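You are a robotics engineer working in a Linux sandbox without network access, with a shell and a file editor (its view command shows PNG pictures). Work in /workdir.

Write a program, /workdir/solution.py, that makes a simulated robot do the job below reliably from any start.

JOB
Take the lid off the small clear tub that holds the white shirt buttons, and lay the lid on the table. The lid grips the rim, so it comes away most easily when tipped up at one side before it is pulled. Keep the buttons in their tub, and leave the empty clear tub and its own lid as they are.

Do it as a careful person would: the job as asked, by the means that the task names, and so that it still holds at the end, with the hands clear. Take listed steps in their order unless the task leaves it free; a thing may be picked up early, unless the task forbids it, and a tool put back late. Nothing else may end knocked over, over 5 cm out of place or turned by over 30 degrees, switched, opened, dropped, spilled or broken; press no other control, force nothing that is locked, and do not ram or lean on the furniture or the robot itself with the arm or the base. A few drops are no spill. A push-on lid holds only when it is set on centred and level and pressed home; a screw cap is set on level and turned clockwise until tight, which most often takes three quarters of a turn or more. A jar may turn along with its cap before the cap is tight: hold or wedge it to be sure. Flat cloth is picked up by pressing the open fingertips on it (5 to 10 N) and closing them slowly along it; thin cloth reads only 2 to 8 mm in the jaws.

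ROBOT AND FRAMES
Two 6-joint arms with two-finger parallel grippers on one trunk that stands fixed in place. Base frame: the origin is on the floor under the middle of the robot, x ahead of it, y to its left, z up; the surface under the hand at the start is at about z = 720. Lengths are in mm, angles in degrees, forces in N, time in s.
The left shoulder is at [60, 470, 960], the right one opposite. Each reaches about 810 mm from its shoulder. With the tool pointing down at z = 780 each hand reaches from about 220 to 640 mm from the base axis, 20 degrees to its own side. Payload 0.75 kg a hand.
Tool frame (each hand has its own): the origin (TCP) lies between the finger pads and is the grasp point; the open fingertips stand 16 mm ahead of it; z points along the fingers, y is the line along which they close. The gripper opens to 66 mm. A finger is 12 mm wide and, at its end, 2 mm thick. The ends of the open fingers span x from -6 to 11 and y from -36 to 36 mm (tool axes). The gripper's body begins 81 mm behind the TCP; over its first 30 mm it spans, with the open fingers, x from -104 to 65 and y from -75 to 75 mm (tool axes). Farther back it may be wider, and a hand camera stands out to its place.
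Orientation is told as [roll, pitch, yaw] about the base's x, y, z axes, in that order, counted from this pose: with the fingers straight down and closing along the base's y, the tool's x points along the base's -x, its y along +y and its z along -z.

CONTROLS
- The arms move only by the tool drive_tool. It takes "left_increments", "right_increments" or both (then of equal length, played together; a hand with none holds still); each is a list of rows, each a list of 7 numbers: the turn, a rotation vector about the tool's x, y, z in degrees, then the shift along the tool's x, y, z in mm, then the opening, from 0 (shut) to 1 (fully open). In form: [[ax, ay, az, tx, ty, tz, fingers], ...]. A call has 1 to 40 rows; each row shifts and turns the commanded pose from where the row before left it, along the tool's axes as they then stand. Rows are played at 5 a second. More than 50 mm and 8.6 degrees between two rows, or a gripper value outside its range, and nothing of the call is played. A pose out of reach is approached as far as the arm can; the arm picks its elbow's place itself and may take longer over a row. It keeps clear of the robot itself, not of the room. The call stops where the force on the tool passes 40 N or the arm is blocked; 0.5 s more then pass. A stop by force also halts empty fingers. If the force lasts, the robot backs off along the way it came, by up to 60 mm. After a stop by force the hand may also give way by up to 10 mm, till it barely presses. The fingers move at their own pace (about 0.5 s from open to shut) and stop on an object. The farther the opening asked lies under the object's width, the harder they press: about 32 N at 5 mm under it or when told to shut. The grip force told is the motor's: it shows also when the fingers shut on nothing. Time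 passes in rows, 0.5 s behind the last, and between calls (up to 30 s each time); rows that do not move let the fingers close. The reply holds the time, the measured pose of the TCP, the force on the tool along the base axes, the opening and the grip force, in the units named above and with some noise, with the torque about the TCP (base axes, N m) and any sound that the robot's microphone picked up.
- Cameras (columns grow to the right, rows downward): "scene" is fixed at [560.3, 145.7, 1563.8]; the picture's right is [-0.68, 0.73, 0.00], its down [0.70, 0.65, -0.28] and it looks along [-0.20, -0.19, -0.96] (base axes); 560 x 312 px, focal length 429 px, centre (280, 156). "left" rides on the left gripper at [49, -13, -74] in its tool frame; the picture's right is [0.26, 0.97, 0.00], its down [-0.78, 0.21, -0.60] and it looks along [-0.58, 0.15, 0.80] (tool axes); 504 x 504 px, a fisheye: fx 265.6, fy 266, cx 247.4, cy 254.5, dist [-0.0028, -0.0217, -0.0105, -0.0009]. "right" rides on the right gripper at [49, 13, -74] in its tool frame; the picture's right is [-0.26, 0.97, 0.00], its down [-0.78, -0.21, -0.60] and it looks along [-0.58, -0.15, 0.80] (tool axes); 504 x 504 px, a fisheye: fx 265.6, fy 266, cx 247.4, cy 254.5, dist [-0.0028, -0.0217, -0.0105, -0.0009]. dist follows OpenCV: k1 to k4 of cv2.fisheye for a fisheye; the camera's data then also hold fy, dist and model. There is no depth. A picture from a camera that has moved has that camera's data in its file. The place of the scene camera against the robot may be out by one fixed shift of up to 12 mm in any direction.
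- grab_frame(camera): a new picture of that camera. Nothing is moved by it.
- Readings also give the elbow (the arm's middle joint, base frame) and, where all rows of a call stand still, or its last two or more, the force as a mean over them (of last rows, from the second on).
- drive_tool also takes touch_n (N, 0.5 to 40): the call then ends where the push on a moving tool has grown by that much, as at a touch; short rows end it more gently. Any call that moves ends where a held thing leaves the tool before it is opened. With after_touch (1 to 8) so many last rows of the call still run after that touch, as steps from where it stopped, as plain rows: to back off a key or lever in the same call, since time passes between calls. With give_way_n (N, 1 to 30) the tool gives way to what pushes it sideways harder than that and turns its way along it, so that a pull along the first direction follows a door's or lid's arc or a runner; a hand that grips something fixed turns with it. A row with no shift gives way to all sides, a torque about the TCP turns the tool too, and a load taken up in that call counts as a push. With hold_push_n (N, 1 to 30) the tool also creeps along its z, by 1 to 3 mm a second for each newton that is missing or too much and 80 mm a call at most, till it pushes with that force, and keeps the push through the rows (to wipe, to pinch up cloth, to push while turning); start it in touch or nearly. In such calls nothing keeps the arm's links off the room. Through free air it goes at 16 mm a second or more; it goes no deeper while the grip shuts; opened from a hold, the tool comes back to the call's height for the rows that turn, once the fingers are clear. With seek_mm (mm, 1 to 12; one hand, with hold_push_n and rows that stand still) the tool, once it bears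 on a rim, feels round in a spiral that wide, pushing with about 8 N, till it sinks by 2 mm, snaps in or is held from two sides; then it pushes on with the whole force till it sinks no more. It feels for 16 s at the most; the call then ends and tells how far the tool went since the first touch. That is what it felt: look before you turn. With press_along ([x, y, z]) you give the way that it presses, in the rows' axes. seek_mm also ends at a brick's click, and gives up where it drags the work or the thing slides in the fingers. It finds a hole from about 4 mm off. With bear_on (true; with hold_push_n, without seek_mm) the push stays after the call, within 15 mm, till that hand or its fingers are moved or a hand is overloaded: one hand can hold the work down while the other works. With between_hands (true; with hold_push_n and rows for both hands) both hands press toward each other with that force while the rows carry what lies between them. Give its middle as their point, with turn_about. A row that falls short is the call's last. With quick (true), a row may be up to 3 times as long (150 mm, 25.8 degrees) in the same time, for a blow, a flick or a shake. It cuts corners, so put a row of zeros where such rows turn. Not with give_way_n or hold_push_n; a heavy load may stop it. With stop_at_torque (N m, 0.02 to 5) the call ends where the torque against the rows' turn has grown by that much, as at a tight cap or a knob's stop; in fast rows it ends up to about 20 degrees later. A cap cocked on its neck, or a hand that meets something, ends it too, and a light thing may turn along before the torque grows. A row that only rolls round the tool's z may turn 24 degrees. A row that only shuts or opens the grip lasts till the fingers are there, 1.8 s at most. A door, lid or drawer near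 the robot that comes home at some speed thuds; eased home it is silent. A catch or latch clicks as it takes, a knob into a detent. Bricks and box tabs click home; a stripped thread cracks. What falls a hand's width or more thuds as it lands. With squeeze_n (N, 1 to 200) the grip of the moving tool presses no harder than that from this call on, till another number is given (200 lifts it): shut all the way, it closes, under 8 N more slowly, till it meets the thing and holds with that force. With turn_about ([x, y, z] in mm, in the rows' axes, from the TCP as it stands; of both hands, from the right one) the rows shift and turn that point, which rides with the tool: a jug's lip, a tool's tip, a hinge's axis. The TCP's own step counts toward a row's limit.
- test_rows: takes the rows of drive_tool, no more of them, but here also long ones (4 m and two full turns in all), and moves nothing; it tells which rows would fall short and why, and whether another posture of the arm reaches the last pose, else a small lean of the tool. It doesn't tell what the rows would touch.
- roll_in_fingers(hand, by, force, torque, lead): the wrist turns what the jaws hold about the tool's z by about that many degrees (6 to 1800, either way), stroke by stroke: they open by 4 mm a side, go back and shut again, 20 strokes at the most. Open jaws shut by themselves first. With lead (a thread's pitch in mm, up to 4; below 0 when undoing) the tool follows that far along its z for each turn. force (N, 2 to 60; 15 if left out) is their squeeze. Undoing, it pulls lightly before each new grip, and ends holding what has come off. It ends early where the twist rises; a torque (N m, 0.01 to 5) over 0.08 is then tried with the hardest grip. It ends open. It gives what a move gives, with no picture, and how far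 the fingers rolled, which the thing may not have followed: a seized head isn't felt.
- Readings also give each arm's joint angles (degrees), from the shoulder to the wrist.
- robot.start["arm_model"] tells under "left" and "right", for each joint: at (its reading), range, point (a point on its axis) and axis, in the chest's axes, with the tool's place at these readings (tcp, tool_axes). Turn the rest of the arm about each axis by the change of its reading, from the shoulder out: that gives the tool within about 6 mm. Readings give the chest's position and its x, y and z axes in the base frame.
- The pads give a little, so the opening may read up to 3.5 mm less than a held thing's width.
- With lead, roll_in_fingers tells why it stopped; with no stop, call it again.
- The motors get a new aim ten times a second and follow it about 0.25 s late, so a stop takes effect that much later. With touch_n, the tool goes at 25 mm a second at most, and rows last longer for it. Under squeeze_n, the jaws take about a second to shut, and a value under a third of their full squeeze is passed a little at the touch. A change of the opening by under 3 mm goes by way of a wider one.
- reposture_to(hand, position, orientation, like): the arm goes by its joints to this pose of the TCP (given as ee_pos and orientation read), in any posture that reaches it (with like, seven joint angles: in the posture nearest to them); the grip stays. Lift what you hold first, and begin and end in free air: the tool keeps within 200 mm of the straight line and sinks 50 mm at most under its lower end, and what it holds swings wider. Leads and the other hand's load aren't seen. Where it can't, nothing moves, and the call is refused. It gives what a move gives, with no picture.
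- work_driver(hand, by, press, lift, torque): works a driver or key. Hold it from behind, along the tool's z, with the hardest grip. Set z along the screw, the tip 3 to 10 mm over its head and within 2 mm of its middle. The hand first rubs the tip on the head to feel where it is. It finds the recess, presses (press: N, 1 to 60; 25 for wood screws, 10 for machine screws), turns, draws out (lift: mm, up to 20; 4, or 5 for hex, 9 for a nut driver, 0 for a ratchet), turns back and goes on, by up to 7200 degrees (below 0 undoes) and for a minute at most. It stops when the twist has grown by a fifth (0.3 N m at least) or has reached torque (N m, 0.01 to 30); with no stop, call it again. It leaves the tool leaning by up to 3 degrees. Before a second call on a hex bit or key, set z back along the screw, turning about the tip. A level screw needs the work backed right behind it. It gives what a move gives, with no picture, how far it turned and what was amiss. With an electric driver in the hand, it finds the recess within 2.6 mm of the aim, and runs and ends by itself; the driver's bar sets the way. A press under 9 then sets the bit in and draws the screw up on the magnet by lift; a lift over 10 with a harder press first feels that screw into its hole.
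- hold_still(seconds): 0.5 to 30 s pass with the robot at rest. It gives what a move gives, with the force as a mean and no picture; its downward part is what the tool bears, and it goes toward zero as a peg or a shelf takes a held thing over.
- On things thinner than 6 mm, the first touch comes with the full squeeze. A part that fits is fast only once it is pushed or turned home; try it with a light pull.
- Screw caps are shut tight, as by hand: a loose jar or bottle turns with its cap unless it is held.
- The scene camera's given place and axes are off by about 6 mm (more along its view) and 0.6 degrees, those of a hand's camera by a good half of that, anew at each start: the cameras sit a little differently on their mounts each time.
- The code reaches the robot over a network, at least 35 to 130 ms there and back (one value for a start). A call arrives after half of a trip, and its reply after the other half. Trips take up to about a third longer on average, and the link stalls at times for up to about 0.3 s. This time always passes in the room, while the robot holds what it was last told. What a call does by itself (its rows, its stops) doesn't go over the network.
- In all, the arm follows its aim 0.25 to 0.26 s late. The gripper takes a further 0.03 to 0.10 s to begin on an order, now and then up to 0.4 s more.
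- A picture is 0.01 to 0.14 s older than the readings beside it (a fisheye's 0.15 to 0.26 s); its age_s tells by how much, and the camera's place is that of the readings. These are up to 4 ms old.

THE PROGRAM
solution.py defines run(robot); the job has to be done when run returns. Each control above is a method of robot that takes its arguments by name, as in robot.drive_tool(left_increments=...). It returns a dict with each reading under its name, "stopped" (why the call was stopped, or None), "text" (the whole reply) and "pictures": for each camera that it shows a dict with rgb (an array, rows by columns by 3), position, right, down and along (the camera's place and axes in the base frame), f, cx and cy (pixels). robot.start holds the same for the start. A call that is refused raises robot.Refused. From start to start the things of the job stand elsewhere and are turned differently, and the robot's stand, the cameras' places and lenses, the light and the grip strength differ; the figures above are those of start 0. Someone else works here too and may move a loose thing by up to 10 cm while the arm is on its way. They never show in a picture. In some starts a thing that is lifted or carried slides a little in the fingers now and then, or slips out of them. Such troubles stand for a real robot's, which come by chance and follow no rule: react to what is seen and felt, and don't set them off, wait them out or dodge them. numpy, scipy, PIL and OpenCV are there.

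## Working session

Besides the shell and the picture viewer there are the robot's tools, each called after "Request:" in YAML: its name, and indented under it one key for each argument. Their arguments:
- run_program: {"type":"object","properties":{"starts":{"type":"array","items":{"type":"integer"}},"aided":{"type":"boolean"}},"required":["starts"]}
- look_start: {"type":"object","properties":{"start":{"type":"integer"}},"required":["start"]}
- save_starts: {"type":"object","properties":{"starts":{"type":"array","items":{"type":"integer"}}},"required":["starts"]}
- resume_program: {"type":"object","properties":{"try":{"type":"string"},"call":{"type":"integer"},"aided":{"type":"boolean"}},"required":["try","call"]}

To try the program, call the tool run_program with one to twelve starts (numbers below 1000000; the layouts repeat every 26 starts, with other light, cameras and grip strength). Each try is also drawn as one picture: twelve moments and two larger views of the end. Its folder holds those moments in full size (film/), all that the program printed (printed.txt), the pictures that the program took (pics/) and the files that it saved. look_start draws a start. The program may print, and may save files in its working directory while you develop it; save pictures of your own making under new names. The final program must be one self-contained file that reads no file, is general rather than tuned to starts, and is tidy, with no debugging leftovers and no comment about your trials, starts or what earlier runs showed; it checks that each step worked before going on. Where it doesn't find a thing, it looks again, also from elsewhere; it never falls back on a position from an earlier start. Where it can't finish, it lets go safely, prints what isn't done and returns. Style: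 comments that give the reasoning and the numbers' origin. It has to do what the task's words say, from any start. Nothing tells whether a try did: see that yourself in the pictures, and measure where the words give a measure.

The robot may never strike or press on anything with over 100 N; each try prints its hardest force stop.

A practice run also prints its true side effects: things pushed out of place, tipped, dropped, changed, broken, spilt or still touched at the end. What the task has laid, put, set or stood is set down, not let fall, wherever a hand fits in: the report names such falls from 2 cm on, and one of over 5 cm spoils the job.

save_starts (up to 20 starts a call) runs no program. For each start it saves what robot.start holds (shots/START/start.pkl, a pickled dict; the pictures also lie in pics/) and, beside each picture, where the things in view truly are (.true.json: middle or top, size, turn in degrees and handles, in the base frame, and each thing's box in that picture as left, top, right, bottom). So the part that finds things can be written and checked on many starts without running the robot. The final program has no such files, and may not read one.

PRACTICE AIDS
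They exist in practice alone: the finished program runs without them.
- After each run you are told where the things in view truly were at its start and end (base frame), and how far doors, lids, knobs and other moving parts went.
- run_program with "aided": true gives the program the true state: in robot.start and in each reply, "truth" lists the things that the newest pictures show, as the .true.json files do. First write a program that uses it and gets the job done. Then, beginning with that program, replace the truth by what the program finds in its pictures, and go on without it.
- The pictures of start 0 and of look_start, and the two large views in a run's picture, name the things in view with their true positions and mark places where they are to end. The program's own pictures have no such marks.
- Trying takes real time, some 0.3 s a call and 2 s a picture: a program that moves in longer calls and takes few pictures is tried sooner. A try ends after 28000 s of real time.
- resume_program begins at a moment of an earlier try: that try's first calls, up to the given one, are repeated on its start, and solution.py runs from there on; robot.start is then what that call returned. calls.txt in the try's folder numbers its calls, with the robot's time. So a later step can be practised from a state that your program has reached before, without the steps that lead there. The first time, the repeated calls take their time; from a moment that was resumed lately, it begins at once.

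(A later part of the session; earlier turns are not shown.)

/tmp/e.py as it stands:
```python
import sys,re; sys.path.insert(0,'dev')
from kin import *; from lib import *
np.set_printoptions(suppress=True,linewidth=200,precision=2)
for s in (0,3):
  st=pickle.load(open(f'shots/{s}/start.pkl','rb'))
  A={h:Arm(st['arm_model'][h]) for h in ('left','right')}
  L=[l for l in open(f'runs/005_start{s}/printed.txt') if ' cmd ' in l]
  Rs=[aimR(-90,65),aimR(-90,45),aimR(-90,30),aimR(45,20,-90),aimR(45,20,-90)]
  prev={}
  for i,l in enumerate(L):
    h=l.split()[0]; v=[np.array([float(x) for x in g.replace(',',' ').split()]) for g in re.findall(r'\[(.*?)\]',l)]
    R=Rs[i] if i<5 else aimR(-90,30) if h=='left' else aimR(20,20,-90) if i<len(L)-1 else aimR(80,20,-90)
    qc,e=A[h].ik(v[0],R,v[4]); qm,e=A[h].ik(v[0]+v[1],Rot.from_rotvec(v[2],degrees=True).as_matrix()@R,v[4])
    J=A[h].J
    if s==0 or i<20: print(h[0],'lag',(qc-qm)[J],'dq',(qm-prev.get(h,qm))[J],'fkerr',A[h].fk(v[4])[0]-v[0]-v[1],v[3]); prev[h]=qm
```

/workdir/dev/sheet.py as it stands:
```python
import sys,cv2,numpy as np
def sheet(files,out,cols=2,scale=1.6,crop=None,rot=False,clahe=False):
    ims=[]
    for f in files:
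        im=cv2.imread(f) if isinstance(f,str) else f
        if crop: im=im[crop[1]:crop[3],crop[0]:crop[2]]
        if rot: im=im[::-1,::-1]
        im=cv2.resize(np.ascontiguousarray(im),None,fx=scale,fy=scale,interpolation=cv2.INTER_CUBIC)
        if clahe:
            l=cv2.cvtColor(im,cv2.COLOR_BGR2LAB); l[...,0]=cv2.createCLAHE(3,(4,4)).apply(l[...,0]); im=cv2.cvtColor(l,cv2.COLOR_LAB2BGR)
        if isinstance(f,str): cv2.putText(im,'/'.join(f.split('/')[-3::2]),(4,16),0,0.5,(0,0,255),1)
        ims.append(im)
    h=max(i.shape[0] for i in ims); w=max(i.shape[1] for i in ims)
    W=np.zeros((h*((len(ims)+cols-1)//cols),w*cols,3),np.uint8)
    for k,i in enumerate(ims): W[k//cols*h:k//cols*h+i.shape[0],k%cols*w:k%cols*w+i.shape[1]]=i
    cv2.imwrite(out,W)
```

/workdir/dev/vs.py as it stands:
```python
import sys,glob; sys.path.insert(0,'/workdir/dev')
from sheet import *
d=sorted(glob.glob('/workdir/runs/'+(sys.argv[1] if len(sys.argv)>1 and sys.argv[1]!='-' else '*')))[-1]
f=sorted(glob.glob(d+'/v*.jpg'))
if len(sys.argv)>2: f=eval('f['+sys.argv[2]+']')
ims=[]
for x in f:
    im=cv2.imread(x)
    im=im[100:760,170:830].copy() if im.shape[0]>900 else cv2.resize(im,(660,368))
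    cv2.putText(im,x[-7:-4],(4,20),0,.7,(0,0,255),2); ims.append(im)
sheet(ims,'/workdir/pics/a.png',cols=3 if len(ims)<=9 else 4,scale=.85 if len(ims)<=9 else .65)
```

```bash
cd /workdir && dev/pp | sed -e 's/ F \[.*//' | head -42; python3 dev/vs.py - 8:20
```

```text
 6N L [-24.9 53.7 25.5 9.4 51.7 25.3] [-12.5 9.9 0.3] R [-15.2 -38.6 23.9 2. -45.4 45.3] [ 4.2 -4.8 -3.2] g 28.3 0.1
see1 left 0.33 [560.7 78. 749.2] [2.8 3.5 2.4] tip [-14. 54.9 20.9] head -93.0 dip 29.7 open 34.4 1.1
 T: tub [550, 83, 791] y-3 t3 | tub lid [548, 85, 814] y0 t4 | S [590, 80, 740] y-90 t0 | S lid [590, 80, 758] y-90 t0
 down L [-23.4 54. 17.4 11. 51.9 17.4] [-19.7 12.9 7.3] R [ -9.1 -38.6 17.1 8.1 -45.4 38.5] [-17.5 -20.5 9.9] g 28.3 0.0
see2 left 0.37 [565.6 78.8 749.8] [1.8 3. 3.1] tip [-10.1 54.7 13.2] head -94.5 dip 30.6 open 34.4 1.0
 T: tub [557, 84, 784] y-3 t2 | tub lid [555, 88, 806] y0 t4 | S [590, 80, 740] y-90 t0 | S lid [590, 80, 758] y-90 t0
 off L [-28.6 57.6 17. 5.3 54.9 16.6] [ 17.2 -5.4 -10.3] R [-10. -63.9 16.5 7.3 -70.8 38. ] [ 13.6 12.5 -12. ] g 28.4 0.1
see3 right 0.27 [546.8 85.4 775.4] [ 3.6 -0.6 6. ] tip [ -1.7 -74.5 24.2] head 51.4 dip 10.4 open 28.4 0.1
 T: tub [552, 85, 782] y-6 t0 | tub lid [550, 90, 804] y-3 t4 | S [590, 80, 740] y-90 t0 | S lid [590, 80, 758] y-90 t0
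see4 left 0.38 [566. 73.7 747.1] [3.7 2.2 6.1] tip [-8.2 65. 13. ] head -98.3 dip 28.7 open 34.0 0.0
 T: tub [552, 85, 782] y-6 t0 | tub lid [550, 90, 804] y-3 t4 | S [590, 80, 740] y-90 t0 | S lid [590, 80, 758] y-90 t0
dump 4 54.6
see5 right 0.24 [545.3 84.1 773.4] [1.6 0.2 5.9] tip [ -4. -72.2 35.1] head 62.1 dip 13.0 open 26.5 0.0
 T: tub [552, 85, 782] y-6 t0 | tub lid [550, 90, 804] y-3 t4 | S [590, 80, 740] y-90 t0 | S lid [590, 80, 758] y-90 t0
see6 left 0.3 [567.1 73.9 745.9] [4.4 0.6 8.9] tip [ 0.4 71.4 37.3] head -94.4 dip 29.4 open 34.0 0.0
 T: tub [552, 84, 782] y-6 t0 | tub lid [551, 86, 808] y-3 t8 | S [590, 80, 740] y-90 t0 | S lid [590, 80, 758] y-90 t0
see7 left 0.3 [563.2 75.8 746.8] [ 4.4 0.6 10.2] tip [ 5.2 60. 39.4] head -91.0 dip 29.9 open 34.0 0.0
 T: tub [553, 76, 782] y-5 t0 | tub lid [552, 76, 808] y-3 t8 | S [590, 80, 740] y-90 t0 | S lid [590, 80, 758] y-90 t0
see8 right 0.21 [548.4 75.5 772.2] [1.7 1.3 5.8] tip [ -0.5 -48.3 40.7] head 61.9 dip 14.6 open 26.5 0.0
 T: tub [553, 76, 782] y-5 t0 | tub lid [552, 75, 808] y-2 t9 | S [590, 80, 740] y-90 t0 | S lid [590, 80, 758] y-90 t0
see9 right 0.25 [545.8 73.8 771.5] [1.5 1. 4.7] tip [ 7.9 -50.9 38.6] head 63.0 dip 15.3 open 26.5 0.0
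 T: tub [553, 76, 782] y-5 t0 | tub lid [552, 75, 808] y-2 t9 | S [590, 80, 740] y-90 t0 | S lid [590, 80, 758] y-90 t0
dump 9 74.9
see10 right 0 [545.8 73.8 771.5] [1.5 1. 4.7] tip [ 4. -53.1 65. ] head 62.0 dip 14.9 open 26.5 0.1
 T: tub [553, 76, 782] y-5 t0 | tub lid [551, 75, 809] y-2 t9 | S [590, 80, 740] y-90 t0 | S lid [590, 80, 758] y-90 t0
see11 left 0 [563.2 75.8 746.8] [ 4.4 0.6 10.2] tip [ 4.3 59.7 41. ] head -91.0 dip 29.9 open 34.0 0.1
 T: tub [553, 76, 782] y-5 t0 | tub lid [551, 75, 809] y-2 t9 | S [590, 80, 740] y-90 t0 | S lid [590, 80, 758] y-90 t0
dump 11 78.5
see12 right 0 [545.8 73.8 771.5] [1.5 1. 4.7] tip [ 4.3 -35.8 72.6] head 61.9 dip 15.1 open 26.5 0.2
 T: tub [553, 76, 782] y-5 t0 | tub lid [551, 75, 809] y-2 t9 | S [590, 80, 740] y-90 t0 | S lid [590, 80, 758] y-90 t0
dump 12 81.1
see13 right 0 [545.8 73.8 771.5] [1.5 1. 4.7] tip [ 2.3 -37.7 61.1] head 62.2 dip 15.2 open 0.0 25.3
 T: tub [553, 76, 782] y-5 t0 | tub lid [552, 75, 809] y-2 t10 | S [590, 80, 740] y-90 t0 | S lid [590, 80, 758] y-90 t0
dump 13 84.8
see14 right 0 [545.8 73.8 771.5] [1.5 1. 4.7] tip [ 2.1 -40.9 86.9] head 62.1 dip 15.0 open 0.0 24.4
 T: tub [553, 76, 782] y-5 t0 | tub lid [552, 74, 809] y-2 t9 | S [590, 80, 740] y-90 t0 | S lid [590, 80, 758] y-90 t0
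see15 right 0 [545.8 73.8 771.5] [1.5 1. 4.7] tip [-129.2 -39.6 92.1] head 62.0 dip 24.3 open 0.0 25.6
 T: tub [553, 76, 782] y-5 t0 | tub lid [552, 74, 808] y-2 t9 | S [590, 80, 740] y-90 t0 | S lid [590, 80, 758] y-90 t0
dump 15 89.2
see16 right 0 [545.8 73.8 771.5] [1.5 1. 4.7] tip [-128.8 -39.6 4. ] head 61.8 dip 24.9 open 0.0 24.8
 T: tub [553, 75, 782] y-5 t0 | tub lid [552, 73, 808] y-2 t9 | S [590, 80, 740] y-90 t0 | S lid [590, 80, 758] y-90 t0
dump 16 92.8
```

```bash
cd /workdir && ls && ls dev runs && cat dev/core.py
```

```text
dev
pics
runs
shots
solution.py
start0
dev:
core.py
dbg.py
e1.py
e10.py
e11.py
e12.py
e13.py
e14.py
e2.py
e3.py
e4.py
e5.py
e6.py
e7.py
e8.py
e9.py
geo.py
kin.py
lib.py
mk.py
pp
sheet.py
t1.py
vs.py
x.py

runs:
002_start1
004_start0
005_start0
005_start2
005_start3
006_start0
007_start0
008_start0
009_start0
010_start0
011_start0
012_start0
013_start0
014_start0
015_start0
016_start0
017_start0
018_start0
import cv2
import numpy as np
from scipy.ndimage import gaussian_filter1d
from scipy.spatial.transform import Rotation as Rot

LID = (43.0, 58.0, 20.4)
LID_LOW, LID_TOP = 34.9, 41.7
FOOT = (31.8, 46.8, 13.2)
SHOULDER = (37.4, 52.4, 14.8)
SHOULDER_Z = 32.0
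TUB_HEIGHT = 42.0
TABLE_Z = 720.0
TIP = np.array([3.8, 0.0, 16.0])
FULL_OPENING = 66.0
FINGER_OUTLINE = np.array([[16.1, 48.7, -20], [9.0, 32.7, 16], [-1.35, 32.7, 16.2], [-20.2, 37.6, -40]])
TOOL_DOWN = np.diag([-1.0, 1.0, -1.0])


def unit(v):
    return v / np.maximum(np.linalg.norm(v, axis=-1, keepdims=True), 1e-9)

def frame(rot=None, at=(0, 0, 0)):
    T = np.eye(4)
    if rot is not None:
        T[:3, :3] = rot
    T[:3, 3] = at
    return T

def shift(x, y=None, z=None):
    return frame(at=x if y is None else (x, y, z))

def turn(rotvec, about=(0, 0, 0)):
    rot = Rot.from_rotvec(rotvec, degrees=True).as_matrix()
    return frame(rot, about - rot @ np.asarray(about, float))

def flat(x, y, yaw, z=0.0):
    return shift(x, y, z) @ turn([0, 0, yaw])

def carry(T, points):
    return np.asarray(points, float) @ T[:3, :3].T + T[:3, 3]

inv = np.linalg.inv

def yaw_of(T):
    return np.degrees(np.arctan2(T[1, 0], T[0, 0]))

def angle_between(A, B):
    return np.degrees(Rot.from_matrix(A[:3, :3].T @ B[:3, :3]).magnitude())

def tool_pose(tip, heading, dip, roll=0.0, point=TIP):
    h, d = np.radians([heading, dip])
    z = np.array([np.cos(h) * np.cos(d), np.sin(h) * np.cos(d), -np.sin(d)])
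    y = np.array([-np.sin(h), np.cos(h), 0.0])
    return frame(np.column_stack([np.cross(y, z), y, z]), tip) @ turn([0, 0, roll]) @ shift(-np.asarray(point))

def between(A, B, t):
    rotvec = Rot.from_matrix(A[:3, :3].T @ B[:3, :3]).as_rotvec()
    tip = (1 - t) * carry(A, TIP) + t * carry(B, TIP)
    return frame(A[:3, :3] @ Rot.from_rotvec(t * rotvec).as_matrix(), tip) @ shift(-TIP)


class View:
    def __init__(self, picture):
        self.lens = picture
        self.rgb = np.ascontiguousarray(picture["rgb"], dtype=np.float32)
        axes = np.column_stack([picture["right"], picture["down"], picture["along"]])
        self.pose = frame(Rot.from_matrix(axes).as_matrix(), picture["position"])
        self.usable = np.ones(self.rgb.shape[:2], np.float32)
        if picture.get("model") == "fisheye":
            rows, cols = np.indices(self.usable.shape)
            self.usable[np.hypot(cols - picture["cx"], rows - picture["cy"]) > 262] = 0

    def pixels(self, points):
        lens = self.lens
        q = carry(inv(self.pose), points)
        if lens.get("model") == "fisheye":
            r = np.hypot(q[..., 0], q[..., 1]) + 1e-9
            angle = np.arctan2(r, q[..., 2])
            scale = angle * (1 + sum(k * angle ** (2 * i + 2) for i, k in enumerate(lens["dist"]))) / r
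        else:
            scale = 1 / q[..., 2]
        return q[..., :2] * scale[..., None] * [lens["f"], lens.get("fy", lens["f"])] + [lens["cx"], lens["cy"]]


def sample(image, pixels):
    grid = pixels.reshape(len(pixels), -1, 2).astype(np.float32)
    return cv2.remap(image, grid, None, cv2.INTER_LINEAR).reshape(pixels.shape[:-1] + image.shape[2:])


def ring(shape, z, inset=0.0):
    a, b, r = shape
    points, normals = [], []
    centres = np.array([[1, 1], [-1, 1], [-1, -1], [1, -1], [1, 1]]) * [a - r, b - r]
    for k in range(4):
        for angle in np.radians(90 * k + np.linspace(0, 90, 5)):
            normals.append(np.array([np.cos(angle), np.sin(angle)]))
            points.append(centres[k] + (r - inset) * normals[-1])
        first = points[-1]
        for t in np.linspace(0, 1, 8 if k % 2 else 5)[1:-1]:
            normals.append(normals[-1])
            points.append(first + t * (centres[k + 1] - centres[k]))
    return np.c_[points, np.full(len(points), z)], np.c_[normals, np.zeros(len(points))]

TOP_RING, OUTWARD = ring(LID, LID_TOP)
LOW_RING = ring(LID, LID_LOW)[0]
FOOT_RING = ring(FOOT, 0.0)[0]
SHOULDER_RING = ring(SHOULDER, SHOULDER_Z)[0]

def links(points):
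    return np.stack([points, np.roll(points, -1, 0)], 1)

def facing(low, high, eye):
    low, high = links(low), links(high)
    normal = np.cross(low[:, 1] - low[:, 0], high.mean(1) - low.mean(1))
    return ((eye - low.mean(1)) * normal).sum(1) > 0

def lid_edges(eye):
    near = facing(LOW_RING, TOP_RING, eye)
    sides = near != np.roll(near, 1)
    above, below = eye[2] > LID_TOP, eye[2] < LID_LOW
    top, low = links(TOP_RING), links(LOW_RING)
    return [(top[near], 0.4 if above else 1.0), (low[near], 0.6 if below else 1.0),
            (top[~near & above], 1.0), (low[~near & below], 0.6),
            (np.stack([LOW_RING[sides], TOP_RING[sides]], 1), 1.5)]

def tub_edges(eye):
    near = facing(FOOT_RING, SHOULDER_RING, eye)
    sides = near != np.roll(near, 1)
    low, rise = FOOT_RING[sides], (SHOULDER_RING - FOOT_RING)[sides] / 3
    walls = [(np.stack([low + k * rise, low + (k + 1) * rise], 1), 1.2) for k in range(3)]
    return [(links(FOOT_RING)[near], 0.8)] + walls

PARTS = {"lid": (lid_edges, np.vstack([TOP_RING, LOW_RING])),
         "tub": (tub_edges, np.vstack([FOOT_RING, SHOULDER_RING]))}

def visible_edges(view, things):
    """things: (kind, pose) from the top down"""
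    segments, weights, owners, hulls = [], [], [], []
    for index, (kind, pose) in enumerate(things):
        edges, corners = PARTS[kind]
        for group, weight in edges(carry(inv(pose), view.pose[:3, 3])):
            for segment, middle in zip(group, view.pixels(carry(pose, group.mean(1)))):
                if all(cv2.pointPolygonTest(hull, tuple(middle), True) < -1 for hull in hulls):
                    segments.append(segment)
                    weights.append(weight)
                    owners.append(index)
        hulls.append(cv2.convexHull(view.pixels(carry(pose, corners)).astype(np.float32)))
    return np.array(segments), np.array(weights), np.array(owners)


STEP_PX = 0.5

def edge_profiles(view, ends, reach):
    along = ends[:, 1] - ends[:, 0]
    normal = unit(along)[:, ::-1] * [-1, 1]
    offsets = np.arange(-reach, reach + 0.01, STEP_PX)
    grid = (ends[:, None, None, 0] + np.linspace(0, 1, 12)[:, None, None] * along[:, None, None]
            + offsets[:, None] * normal[:, None, None])
    colour = sample(view.rgb, grid).mean(1)
    slope = gaussian_filter1d(colour, 0.9 / STEP_PX, axis=1, order=1) / STEP_PX
    usable = sample(view.usable, grid).min(1) > 0.99
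    return normal, slope, usable


def edge_evidence(slope, usable):
    size = np.linalg.norm(slope, axis=-1) / np.sqrt(3)
    peak = (size >= np.roll(size, 1, 1)) & (size > np.roll(size, -1, 1)) & usable
    return peak * size ** 2 / (size ** 2 + 1.3 ** 2)


def fit_edges(view, outline, x0, spread, reach, rng, evidence=edge_evidence):
    """outline(x) -> (function x -> pixel ends, weights)"""
    x = np.array(x0, float)
    place, weights = outline(x)
    ends = place(x)
    normal, slope, usable = edge_profiles(view, ends, reach + 4)
    weights = weights * np.clip(np.linalg.norm(ends[:, 1] - ends[:, 0], axis=1) / 8, 0, 1)
    marks = evidence(slope, usable)
    jac = np.array([((place(x + 0.01 * d) - ends).mean(1) * normal).sum(1) / 0.01 for d in np.diag(spread)])
    rows, middle = np.arange(len(ends)), (marks.shape[1] - 1) / 2

    def table(blur):
        smooth = np.minimum(gaussian_filter1d(marks, blur / STEP_PX, axis=1) * blur / STEP_PX * 2.507, 1)
        return np.where(usable, smooth - smooth[usable].mean(), 0) if usable.any() else 0 * smooth

    def score(u, lookup):
        at = np.clip(middle + u @ jac / STEP_PX, 0, 2 * middle - 1e-6)
        k = at.astype(int)
        value = lookup[rows, k] * (k + 1 - at) + lookup[rows, k + 1] * (at - k)
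        return value @ weights - 0.25 * ((u + x / spread) ** 2).sum(-1)

    stiffness = (jac * weights) @ jac.T / weights.sum()
    def jitter(px, n):
        cov = inv(stiffness / px ** 2 + np.eye(len(x)) * max(1, 4 / px))
        return rng.standard_normal((n, len(x))) @ np.linalg.cholesky(cov).T

    count = 6000 if reach > 10 else 800
    swarm = np.vstack([np.zeros(len(x)), jitter(reach / 4, 3 * count)])
    for px in np.geomspace(max(reach / 10, 0.6), 0.08, 16):
        best = swarm[np.argsort(-score(swarm, table(np.clip(1.5 * px, 1.0, 2.5))))[:count // 40]]
        swarm = np.vstack([best, np.repeat(best, 40, 0) + jitter(px, count)])
    lookup = table(1.0)
    values = score(swarm, lookup)
    seen = weights @ usable[:, int(middle)]
    return x + spread * swarm[values.argmax()], values.max() / max(seen, 0.5 * weights.sum())


def finger_edges(opening):
    outline = FINGER_OUTLINE - [0, (FULL_OPENING - opening) / 2, 0]
    segments = []
    for finger in (outline, (outline * [1, -1, 1])[::-1]):
        for a, b in zip(finger, finger[1:]):
            points = a + np.linspace(0.12, 0.88, 4)[:, None] * (b - a)
            segments.append(links(points)[:-1])
    return np.vstack(segments)


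def finger_evidence(slope, usable):
    return edge_evidence(np.maximum(slope, 0) / 5, usable)


def fit_mount(view, tool, opening, rng):
    segments = finger_edges(opening)
    def outline(_):
        return (lambda x: view.pixels(carry(tool, segments - x))), np.full(len(segments), 3.0)
    x = np.zeros(3)
    for reach in (40, 8, 3):
        x, quality = fit_edges(view, outline, x, np.full(3, 4.0), reach, rng, finger_evidence)
    return x, quality


def mask_fingers(view, tool, opening):
    outline = np.vstack([FINGER_OUTLINE, [[-25, 60, -55], [20, 62, -50]]]) - [0, (FULL_OPENING - opening) / 2, 0]
    for side in (1, -1):
        ends = links(outline * [1, side, 1])
        points = ends[:, :1] + np.linspace(0, 1, 8)[:, None] * (ends[:, 1:] - ends[:, :1])
        polygon = np.round(view.pixels(carry(tool, points.reshape(-1, 3)))).astype(np.int32)
        cv2.fillPoly(view.usable, [polygon], 0)
        cv2.polylines(view.usable, [polygon], True, 0, 7)


def fit_stack(view, upper, lower, spread, reaches, rng, lid_on=True):
    """spread: (shift mm, turn deg, slide mm, slide deg)"""
    pivot = upper[:3, 3]
    def poses(x):
        error = shift(x[:3]) @ turn(x[3:6], pivot)
        return error @ upper @ flat(*x[6:]), error @ lower
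    def things(x):
        top, bottom = poses(x)
        return [("lid", top), ("tub", top), ("lid", bottom), ("tub", bottom)][0 if lid_on else 1:]
    def outline(x):
        segments, weights, owners = visible_edges(view, things(x))
        def place(x):
            T = np.array([pose for _, pose in things(x)])[owners]
            return view.pixels(segments @ T[:, :3, :3].transpose(0, 2, 1) + T[:, None, :3, 3])
        return place, weights
    spread = np.repeat(spread, [3, 3, 2, 1]).astype(float)
    x = np.zeros(9)
    for reach in reaches:
        x, quality = fit_edges(view, outline, x, spread, reach, rng)
    return (*poses(x), quality)


class Arm:
    LAG = np.array([[-0.15, -2.8, 0, -0.9, -0.15, -0.35, -0.25], [0.13, -0.2, 0, 0.2, 0.4, 0.45, 0.3]])

    def __init__(self, robot, hand, state, model):
        self.robot, self.hand, self.state = robot, hand, state
        chest = np.array(state["chest position"])
        self.zero, self.limits = np.array(model["at"]), np.array(model["range"])
        self.points, self.axes = np.array(model["point"]) + chest, np.array(model["axis"])
        self.home = frame(Rot.from_matrix(np.array(model["tool_axes"]).T).as_matrix(), model["tcp"] + chest)
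        self.joints = np.flatnonzero(np.linalg.norm(self.axes, axis=1) > 0.5)
        self.lag = self.LAG.copy()
        self.command = self.pose
        self.gap = FULL_OPENING
        self.mount = None
        self.force = np.zeros(3)

    def read(self, name):
        return np.array(self.state[f"{self.hand}_{name}"], float)

    @property
    def pose(self):
        return frame(Rot.from_euler("xyz", self.read("orientation"), degrees=True).as_matrix() @ TOOL_DOWN,
                     self.read("ee_pos"))

    @property
    def angles(self):
        return self.solve(self.pose, self.read("joint angles"))[0]

    def forward(self, q):
        T, lines = np.eye(4), []
        for j in self.joints:
            lines.append((carry(T, self.points[j]), T[:3, :3] @ self.axes[j]))
            T = T @ turn(self.axes[j] * (q[j] - self.zero[j]), self.points[j])
        return T @ self.home, np.array(lines)

    def jacobian(self, q):
        T, lines = self.forward(q)
        return np.hstack([np.cross(lines[:, 1], T[:3, 3] - lines[:, 0]) / 1000, lines[:, 1]])

    STIFFNESS = np.array([155, 195, 210, 78, 45, 10.4])

    def windup(self, q, force):
        wrench = np.r_[force, np.cross(self.forward(q)[0][:3, :3] @ TIP / 1000, force)]
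        extra = np.zeros(7)
        extra[self.joints] = np.degrees(self.jacobian(q) @ wrench / self.STIFFNESS)
        return extra

    def solve(self, pose, seed):
        q = np.array(seed, float)
        for _ in range(60):
            T, lines = self.forward(q)
            miss = np.r_[pose[:3, 3] - T[:3, 3], 200 * Rot.from_matrix(pose[:3, :3] @ T[:3, :3].T).as_rotvec()]
            if np.linalg.norm(miss) < 0.02:
                break
            jac = np.hstack([np.cross(lines[:, 1], T[:3, 3] - lines[:, 0]), 200 * lines[:, 1]])
            step = np.degrees(np.linalg.solve(jac @ jac.T + 25 * np.eye(6), jac @ miss))
            q[self.joints] += step * min(1, 15 / np.abs(step).max())
            q = np.clip(q, *self.limits.T)
        return q, np.linalg.norm(miss)

    def rows_to(self, command, gap, parts):
        start, rows = self.command, []
        for k in range(parts):
            pose = between(start, command, (k + 1) / parts)
            step = inv(self.command) @ pose
            rows.append([*Rot.from_matrix(step[:3, :3]).as_rotvec(degrees=True).tolist(), *step[:3, 3].tolist(), float(gap / FULL_OPENING)])
            self.command = pose
        self.gap = gap
        return rows

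    def play(self, commands, gap=None, **options):
        return drive({self: [(c, self.gap if gap is None else gap) for c in commands]}, **options)

    def grip(self, gap, rows=1, **options):
        self.play([self.command] * rows, gap, **options)
        return float(self.read("opening"))

    def plan(self, poses, force=None, gaps=None):
        q = self.angles
        lag = self.solve(self.command, q)[0] - q - self.windup(q, self.force)
        forces = np.linspace(self.force, self.force if force is None else force, len(poses) + 1)
        gaps = [self.gap] + list([self.gap] * len(poses) if gaps is None else gaps)
        way = np.zeros(7, int)
        anchor = q.copy()
        steps = []
        for k, pose in enumerate(poses):
            target, miss = self.solve(pose, q)
            if miss > 2: print("UNREACHABLE", miss)
            moved = np.abs(target - anchor) > 0.04
            before = way
            way = np.where(moved, np.sign(target - anchor), way).astype(int)
            anchor = np.where(moved, target, anchor)
            lag = np.where(way == 0, lag, self.lag[(way > 0).astype(int), np.arange(7)])
            if not steps or way[1] != before[1]:
                steps.append((self.forward(q + lag + self.windup(q, forces[k]))[0], gaps[k]))
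            q = target
            steps.append((self.forward(q + lag + self.windup(q, forces[k + 1]))[0], gaps[k + 1]))
        self.force, self.aim, self.way = forces[-1], q, way
        return steps

    def stand(self, force, rows=4):
        q = self.angles
        forces = np.linspace(self.force, force, rows + 1)
        self.force = forces[-1]
        return [(self.forward(q + self.lag.mean(0) + self.windup(q, f))[0], self.gap) for f in forces]

    def follow(self, poses, learn=True, force=None, gaps=None, **options):
        done = drive({self: self.plan(poses, force, gaps)}, **options)
        if learn and done:
            self.lag[(self.way > 0).astype(int), np.arange(7)] += 0.8 * np.clip(self.aim - self.angles, -0.6, 0.6) * (self.way != 0)
        return done

    def line(self, pose, mm=20, degrees=5):
        start = self.pose
        n = int(max(np.linalg.norm(carry(pose, TIP) - carry(start, TIP)) / mm, angle_between(start, pose) / degrees)) + 1
        return [between(start, pose, (k + 1) / n) for k in range(n)]

    def glide(self, pose, mm=20, degrees=5, **options):
        return self.follow(self.line(pose, mm, degrees), **options)

    def settle(self, pose, within=0.8, tries=4, **options):
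        for _ in range(tries):
            self.glide(pose, **options)
            miss = carry(self.pose, TIP) - carry(pose, TIP)
            print("   settle", self.hand, np.round(miss, 1), round(angle_between(pose, self.pose), 1))
            if np.linalg.norm(miss) < within:
                break

    def jump(self, pose, seed):
        q, miss = self.solve(pose, seed)
        self.state.update(self.robot.reposture_to(hand=self.hand, position=pose[:3, 3].tolist(), like=q.tolist(),
            orientation=Rot.from_matrix(pose[:3, :3] @ TOOL_DOWN).as_euler("xyz", degrees=True).tolist()))
        self.command = pose

    def look(self, rng):
        reply = self.robot.grab_frame(camera=self.hand)
        self.state["truth"] = reply.get("truth")
        if "heard" in reply["text"]: print("    >>G", reply["text"])
        view = View(reply["pictures"][self.hand])
        tool, opening = self.pose, float(self.read("opening"))
        if self.mount is None:
            self.mount, quality = fit_mount(view, tool, opening, rng)
            print("mount", self.hand, np.round(self.mount, 1), round(quality, 2))
        view.pose = shift(tool[:3, :3] @ self.mount) @ view.pose
        mask_fingers(view, tool, opening)
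        return view


def drive(plans, **options):
    rows = {arm: [] for arm in plans}
    for k in range(max(map(len, plans.values()))):
        steps = {arm: plan[min(k, len(plan) - 1)] for arm, plan in plans.items()}
        parts = 1 + int(max(max(np.linalg.norm(command[:3, 3] - arm.command[:3, 3]) / 45, angle_between(command, arm.command) / 8)
                            for arm, (command, _) in steps.items()))
        for arm, step in steps.items():
            rows[arm] += arm.rows_to(*step, parts)
    robot, state = arm.robot, arm.state
    for first in range(0, len(rows[arm]), 40):
        state.update(robot.drive_tool(**{f"{arm.hand}_increments": rows[arm][first:first + 40] for arm in plans}, **options))
        for self in plans: q_ = self.angles; J_ = self.jacobian(q_); open("log.txt", "a").write(" ".join(map(str, [int(self.hand == "right"), *q_[self.joints], *(self.solve(self.command, q_)[0] - q_)[self.joints], *(J_ @ np.r_[self.read("force"), self.read("moment")])])) + "\n")
        for line in state["text"].split("\n"):
            if not line.startswith(("left", "right", "chest", "time", "stops so far")): print("    >>", line)
        if state["stopped"]:
            print("STOPPED", state["stopped"])
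            for arm in plans:
                arm.command, arm.force = arm.pose, np.zeros(3)
            return False
    return True
```

```bash
cd /workdir && cat dev/x.py dev/dbg.py dev/mk.py dev/pp dev/vs.py; for e in e10 e12 e13 e14; do echo "=== $e"; cat dev/$e.py; done
```

```text
class X:
    def __init__(s, robot):
        s.robot=robot; s.rng=np.random.default_rng(0); s.state=dict(robot.start); s.n=0
        s.L,s.R=[Arm(robot,h,s.state,MODEL[h] if MODEL else robot.start['arm_model'][h]) for h in ('left','right')]
    def see(s,a,wide=False,fit=True):
        v=a.look(s.rng); q=0
        if fit: a.up,a.lo,q=fit_stack(v,a.up,a.lo,(14,3,2,1.5) if wide else (4,1.5,5,3),(50,14,5,3) if wide else (36,12,5,3),s.rng)
        s.n+=1
        print(f'see{s.n}',a.hand,round(q,2),pstr(a.up),'lo',pstr(inv(a.up)@a.lo),tstr(inv(a.up)@a.pose),'open',a.read('opening'),a.read('grip_force'),'F',a.read('force'))
        show_truth(s.state)
        cv2.imwrite(f'v{s.n:02d}.jpg',overlay(v,[('lid',a.up),('tub',a.up),('lid',a.lo),('tub',a.lo)] if fit else None))
    def dump(s):
        import pickle
        pickle.dump({a.hand:{k:getattr(a,k,None) for k in ('force','lag','command','gap','mount','up','lo')} for a in (s.L,s.R)},open(f'state{s.n:02d}.pkl','wb'))
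        print('dump',s.n,s.state['time'])
    def restore(s,d):
        for a in (s.L,s.R):
            for k,v in d[a.hand].items(): setattr(a,k,np.array(v) if isinstance(v,list) else v)
MODEL=None
def true_pose(state,name='shirt button tub'):
    t=[t for t in state['truth'] if t['name']==name]
    return flat(t[0]['centre'][0],t[0]['centre'][1],t[0]['yaw'],762) if t else None
def corners(a,U):
    g=float(a.read('opening'))/2
    return carry(inv(U)@a.pose,[[x,y,16] for y in (-g,g) for x in (-1.35,9)])
def rep(x,tag=''):
    L,R=x.L,x.R
    print(' ',tag,'L',corners(L,L.up)[[0,2]].ravel(),L.read('force'),'R',corners(R,R.up)[[2,0]].ravel(),R.read('force'),'g',R.read('opening'),R.read('grip_force'))

np.set_printoptions(suppress=True, precision=1, linewidth=200)
def overlay(view, things, S=2, text=''):
    im = cv2.resize(view.rgb[..., ::-1].astype(np.uint8), None, fx=S, fy=S, interpolation=cv2.INTER_CUBIC)
    if things:
        seg, w, own = visible_edges(view, things)
        for s, o in zip(seg, own):
            for p in view.pixels(carry(things[o][1], [s[0], s.mean(0)])):
                cv2.circle(im, tuple(np.round((p + .5) * S - .5).astype(int).tolist()), 1, [(0, 0, 255), (0, 140, 255), (255, 0, 0), (255, 0, 255)][o], -1)
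    cv2.putText(im, text, (100 * S, 60 * S), 0, .6, (0, 0, 255), 2)
    return im
def pstr(T):
    return f"{np.round(T[:3, 3], 1)} {np.round(Rot.from_matrix(T[:3, :3]).as_euler('xyz', degrees=True), 1)}"
def tstr(T):
    z = T[:3, 2]
    return f"tip {np.round(carry(T, TIP), 1)} head {np.degrees(np.arctan2(z[1], z[0])):.1f} dip {-np.degrees(np.arcsin(z[2])):.1f}"
def show_truth(state):
    print('      T:', ' | '.join(f"{x['name'].replace('shirt button ', '')} {[int(v) for v in x['centre']]} y{x['yaw']:.0f} t{x['tilt']}" for x in sorted(state.get('truth') or [], key=lambda x: x['name']) if 'shirt button tub' in x['name'] or 'sorting' in x['name']))
import sys,pickle,numpy as np,glob
src=''.join(open(f'/workdir/dev/{n}.py').read() for n in ('core','dbg','x'))
if len(sys.argv)>2:
    d=glob.glob(f'/workdir/runs/{sys.argv[2]}*')[0]
    S=pickle.load(open(f'{d}/state{int(sys.argv[3]):02d}.pkl','rb'))
    S={h:{k:(v.tolist() if isinstance(v,np.ndarray) else v) for k,v in x.items()} for h,x in S.items()}
    src+=f"SAVED={S!r}\nMODEL={pickle.load(open('/workdir/shots/0/start.pkl','rb'))['arm_model']!r}\n"
    t=[l.split()[2] for l in open(d+'/printed.txt') if l.startswith(f'dump {int(sys.argv[3])} ')][0]
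    print(d,[l.strip() for l in open(d+'/calls.txt') if abs(float(l.split()[1])-float(t))<.16])
open('/workdir/solution.py','w').write(src+open(f'/workdir/dev/{sys.argv[1]}.py').read())
#!/bin/bash
d=$(ls -d /workdir/runs/${1:-}* | tail -1)
grep -v '^   settle' $d/printed.txt | sed -e 's/ lo \[[^]]*\] \[[^]]*\]//' -e 's/sorting tub/S/g' -e 's/  */ /g' | cut -c1-220
import sys,glob; sys.path.insert(0,'/workdir/dev')
from sheet import *
d=sorted(glob.glob('/workdir/runs/'+(sys.argv[1] if len(sys.argv)>1 and sys.argv[1]!='-' else '*')))[-1]
f=sorted(glob.glob(d+'/v*.jpg'))
if len(sys.argv)>2: f=eval('f['+sys.argv[2]+']')
ims=[]
for x in f:
    im=cv2.imread(x)
    im=im[100:760,170:830].copy() if im.shape[0]>900 else cv2.resize(im,(660,368))
    cv2.putText(im,x[-7:-4],(4,20),0,.7,(0,0,255),2); ims.append(im)
sheet(ims,'/workdir/pics/a.png',cols=3 if len(ims)<=9 else 4,scale=.85 if len(ims)<=9 else .65)
=== e10
def run(robot):
    x=X(robot); L,R=x.L,x.R; x.restore(SAVED)
    def lp(y,z): return L.up@tool_pose([0,y,z],-90,30,0,[-1.35,0,16])
    def rp(y,z,px=0): return R.up@tool_pose([px,y,z],55,12,-45,[-1.35,5,16])
    L.settle(lp(62,16),tries=1); L.grip(34)
    R.settle(rp(-85,16,-10),tries=1); x.see(R)
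    L.settle(lp(52,16),mm=3,tries=3); x.see(L)
    R.grip(8)
    R.settle(rp(-60,16,-4),mm=5,tries=2); x.see(R); x.dump()
    R.glide(rp(-46,16),mm=2,learn=False); rep(x); x.see(L,fit=False); x.dump()
    for k in range(2):
        L.push([0,-7,0]); rep(x,'L')
        R.push([0,7,0]); rep(x,'R')
    x.see(L,fit=False); x.see(R,fit=False); x.dump()
    for g in (12,16,20,24,28):
        R.play([R.command@shift(0,-1,0),R.command@shift(0,-2,0)],g); rep(x,g); x.see(R,fit=False)
    x.dump()
=== e12
def run(robot):
    x=X(robot); L,R=x.L,x.R; x.restore(SAVED)
    def rp(y,z,px=0,g=8,roll=-50): return R.up@tool_pose([px,y,z],55,12,roll,[-1.35,g/2+1,16])
    R.settle(rp(-55,17,-4),mm=3,tries=2)
    R.glide(rp(-48,19,-3),mm=2,learn=False); rep(x); x.see(L,fit=False); x.dump()
    drive({a:a.plan(a.line(shift(0,0,7)@a.pose,1.2),force=[0,s*6,0]) for a,s in ((L,-1),(R,1))}); rep(x,'6N'); x.see(L,fit=False); x.dump()
    drive({a:a.plan([a.pose]*6,force=[0,s*18,0]) for a,s in ((L,-1),(R,1))}); rep(x,'18N'); x.see(L,fit=False); x.dump()
    for g in (12,16,20,24,28,32,36):
        R.follow([R.pose@shift(0,-2,0)],learn=False,gaps=[g]); rep(x,g); x.see(R,fit=False)
    x.dump()
=== e13
def run(robot):
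    x=X(robot); L,R=x.L,x.R; x.restore(SAVED)
    drive({a:a.stand([0,s*18,0]) for a,s in ((L,-1),(R,1))}); rep(x,'lock'); x.see(R,fit=False); x.dump()
    for g in (12,16,20,24,28):
        R.grip(g); rep(x,g); x.see(R,fit=False)
    x.dump()
    R.grip(12); rep(x,g); x.see(R,fit=False)
    drive({a:a.stand([0,s*5,0]) for a,s in ((L,-1),(R,1))}); rep(x,'5N')
    drive({a:a.plan(a.line(shift(0,0,-7)@a.pose,1.2),force=[0,s*1,0]) for a,s in ((L,-1),(R,1))}); rep(x,'down'); x.see(L,fit=False); x.dump()
    drive({a:a.plan(a.line(shift(0,-s*d,0)@a.pose,2),force=[0,0,0]) for a,s,d in ((L,-1,3),(R,1,22))}); rep(x,'off')
    R.grip(30); x.see(R); x.see(L); x.dump()
    R.settle(R.up@tool_pose([-12,-72,42],60,15,-90),tries=2); x.see(R)
    R.settle(R.up@tool_pose([-3,-58,42],60,15,-90),mm=4,tries=2); x.see(R)
    R.glide(R.up@tool_pose([0,-53,42],60,15,-90),mm=2); x.see(R); x.dump()
    R.glide(R.up@tool_pose([0,-53,58],60,15,-90),mm=2); x.see(R,fit=False); x.see(L,fit=False); x.dump()
=== e14
def run(robot):
    x=X(robot); L,R=x.L,x.R; x.restore(SAVED)
    drive({a:a.stand([0,s*6,0]) for a,s in ((L,-1),(R,1))}); rep(x,'6N'); x.see(L)
    drive({a:a.plan(a.line(shift(8,0,dz)@a.pose,1.5)) for a,s,dz in ((L,-1,-9),(R,1,-5))}); rep(x,'down'); x.see(L)
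    drive({a:a.plan(a.line(shift(0,-s*d,0)@a.pose,2),force=[0,0,0]) for a,s,d in ((L,-1,3),(R,1,25))}); rep(x,'off')
    x.see(R); x.see(L); x.dump()
    def rp(px,y,z,g=26,dip=15): return R.up@tool_pose([px,y,z],62,dip,-90,[-1.35,g/2,16])
    R.grip(26)
    R.settle(rp(-12,-72,26),tries=1); x.see(R)
    L.glide(L.up@tool_pose([0,68,20],-90,30,0,[-1.35,0,16]),mm=5)
    L.settle(L.up@tool_pose([0,68,43],-90,30,0,[-1.35,0,16]),mm=5,tries=1); x.see(L)
    L.settle(L.up@tool_pose([0,60.5,43],-90,30,0,[-1.35,0,16]),mm=3,tries=2); x.see(L)
    R.settle(rp(-4,-58,26),mm=4,tries=2); x.see(R)
    R.glide(rp(-2,-52,27),mm=2); x.see(R); x.dump()
    R.glide(rp(-2,-53,52),mm=3); x.see(R,fit=False); x.see(L,fit=False); x.dump()
    R.glide(rp(-2,-36,60),mm=3); x.see(R,fit=False); x.dump()
    R.follow([rp(-2,-36,60,g) for g in (22,18,14,10,7)],gaps=(22,18,14,10,7)); R.grip(0,2); x.see(R,fit=False); x.dump()
    R.glide(rp(-2,-40,85,5),mm=6); x.see(R,fit=False)
    R.glide(rp(-135,-40,85,5,25)); x.see(R,fit=False); x.dump()
    R.glide(rp(-135,-40,-42+42,5,25),mm=8); x.see(R,fit=False); x.dump()
    R.follow([rp(-135,-40,-42+38,g,25) for g in (8,12,16,20,24)],gaps=(8,12,16,20,24)); x.see(R,fit=False)
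    R.glide(rp(-135,-55,-42+2,24,42),mm=5); x.see(R,fit=False); x.dump()
    R.glide(rp(-140,-75,-42+2,24,42),mm=4); x.see(R,fit=False)
    R.glide(rp(-160,-110,60,24,42)); L.glide(shift(0,60,60)@L.pose); x.see(R,fit=False)
```

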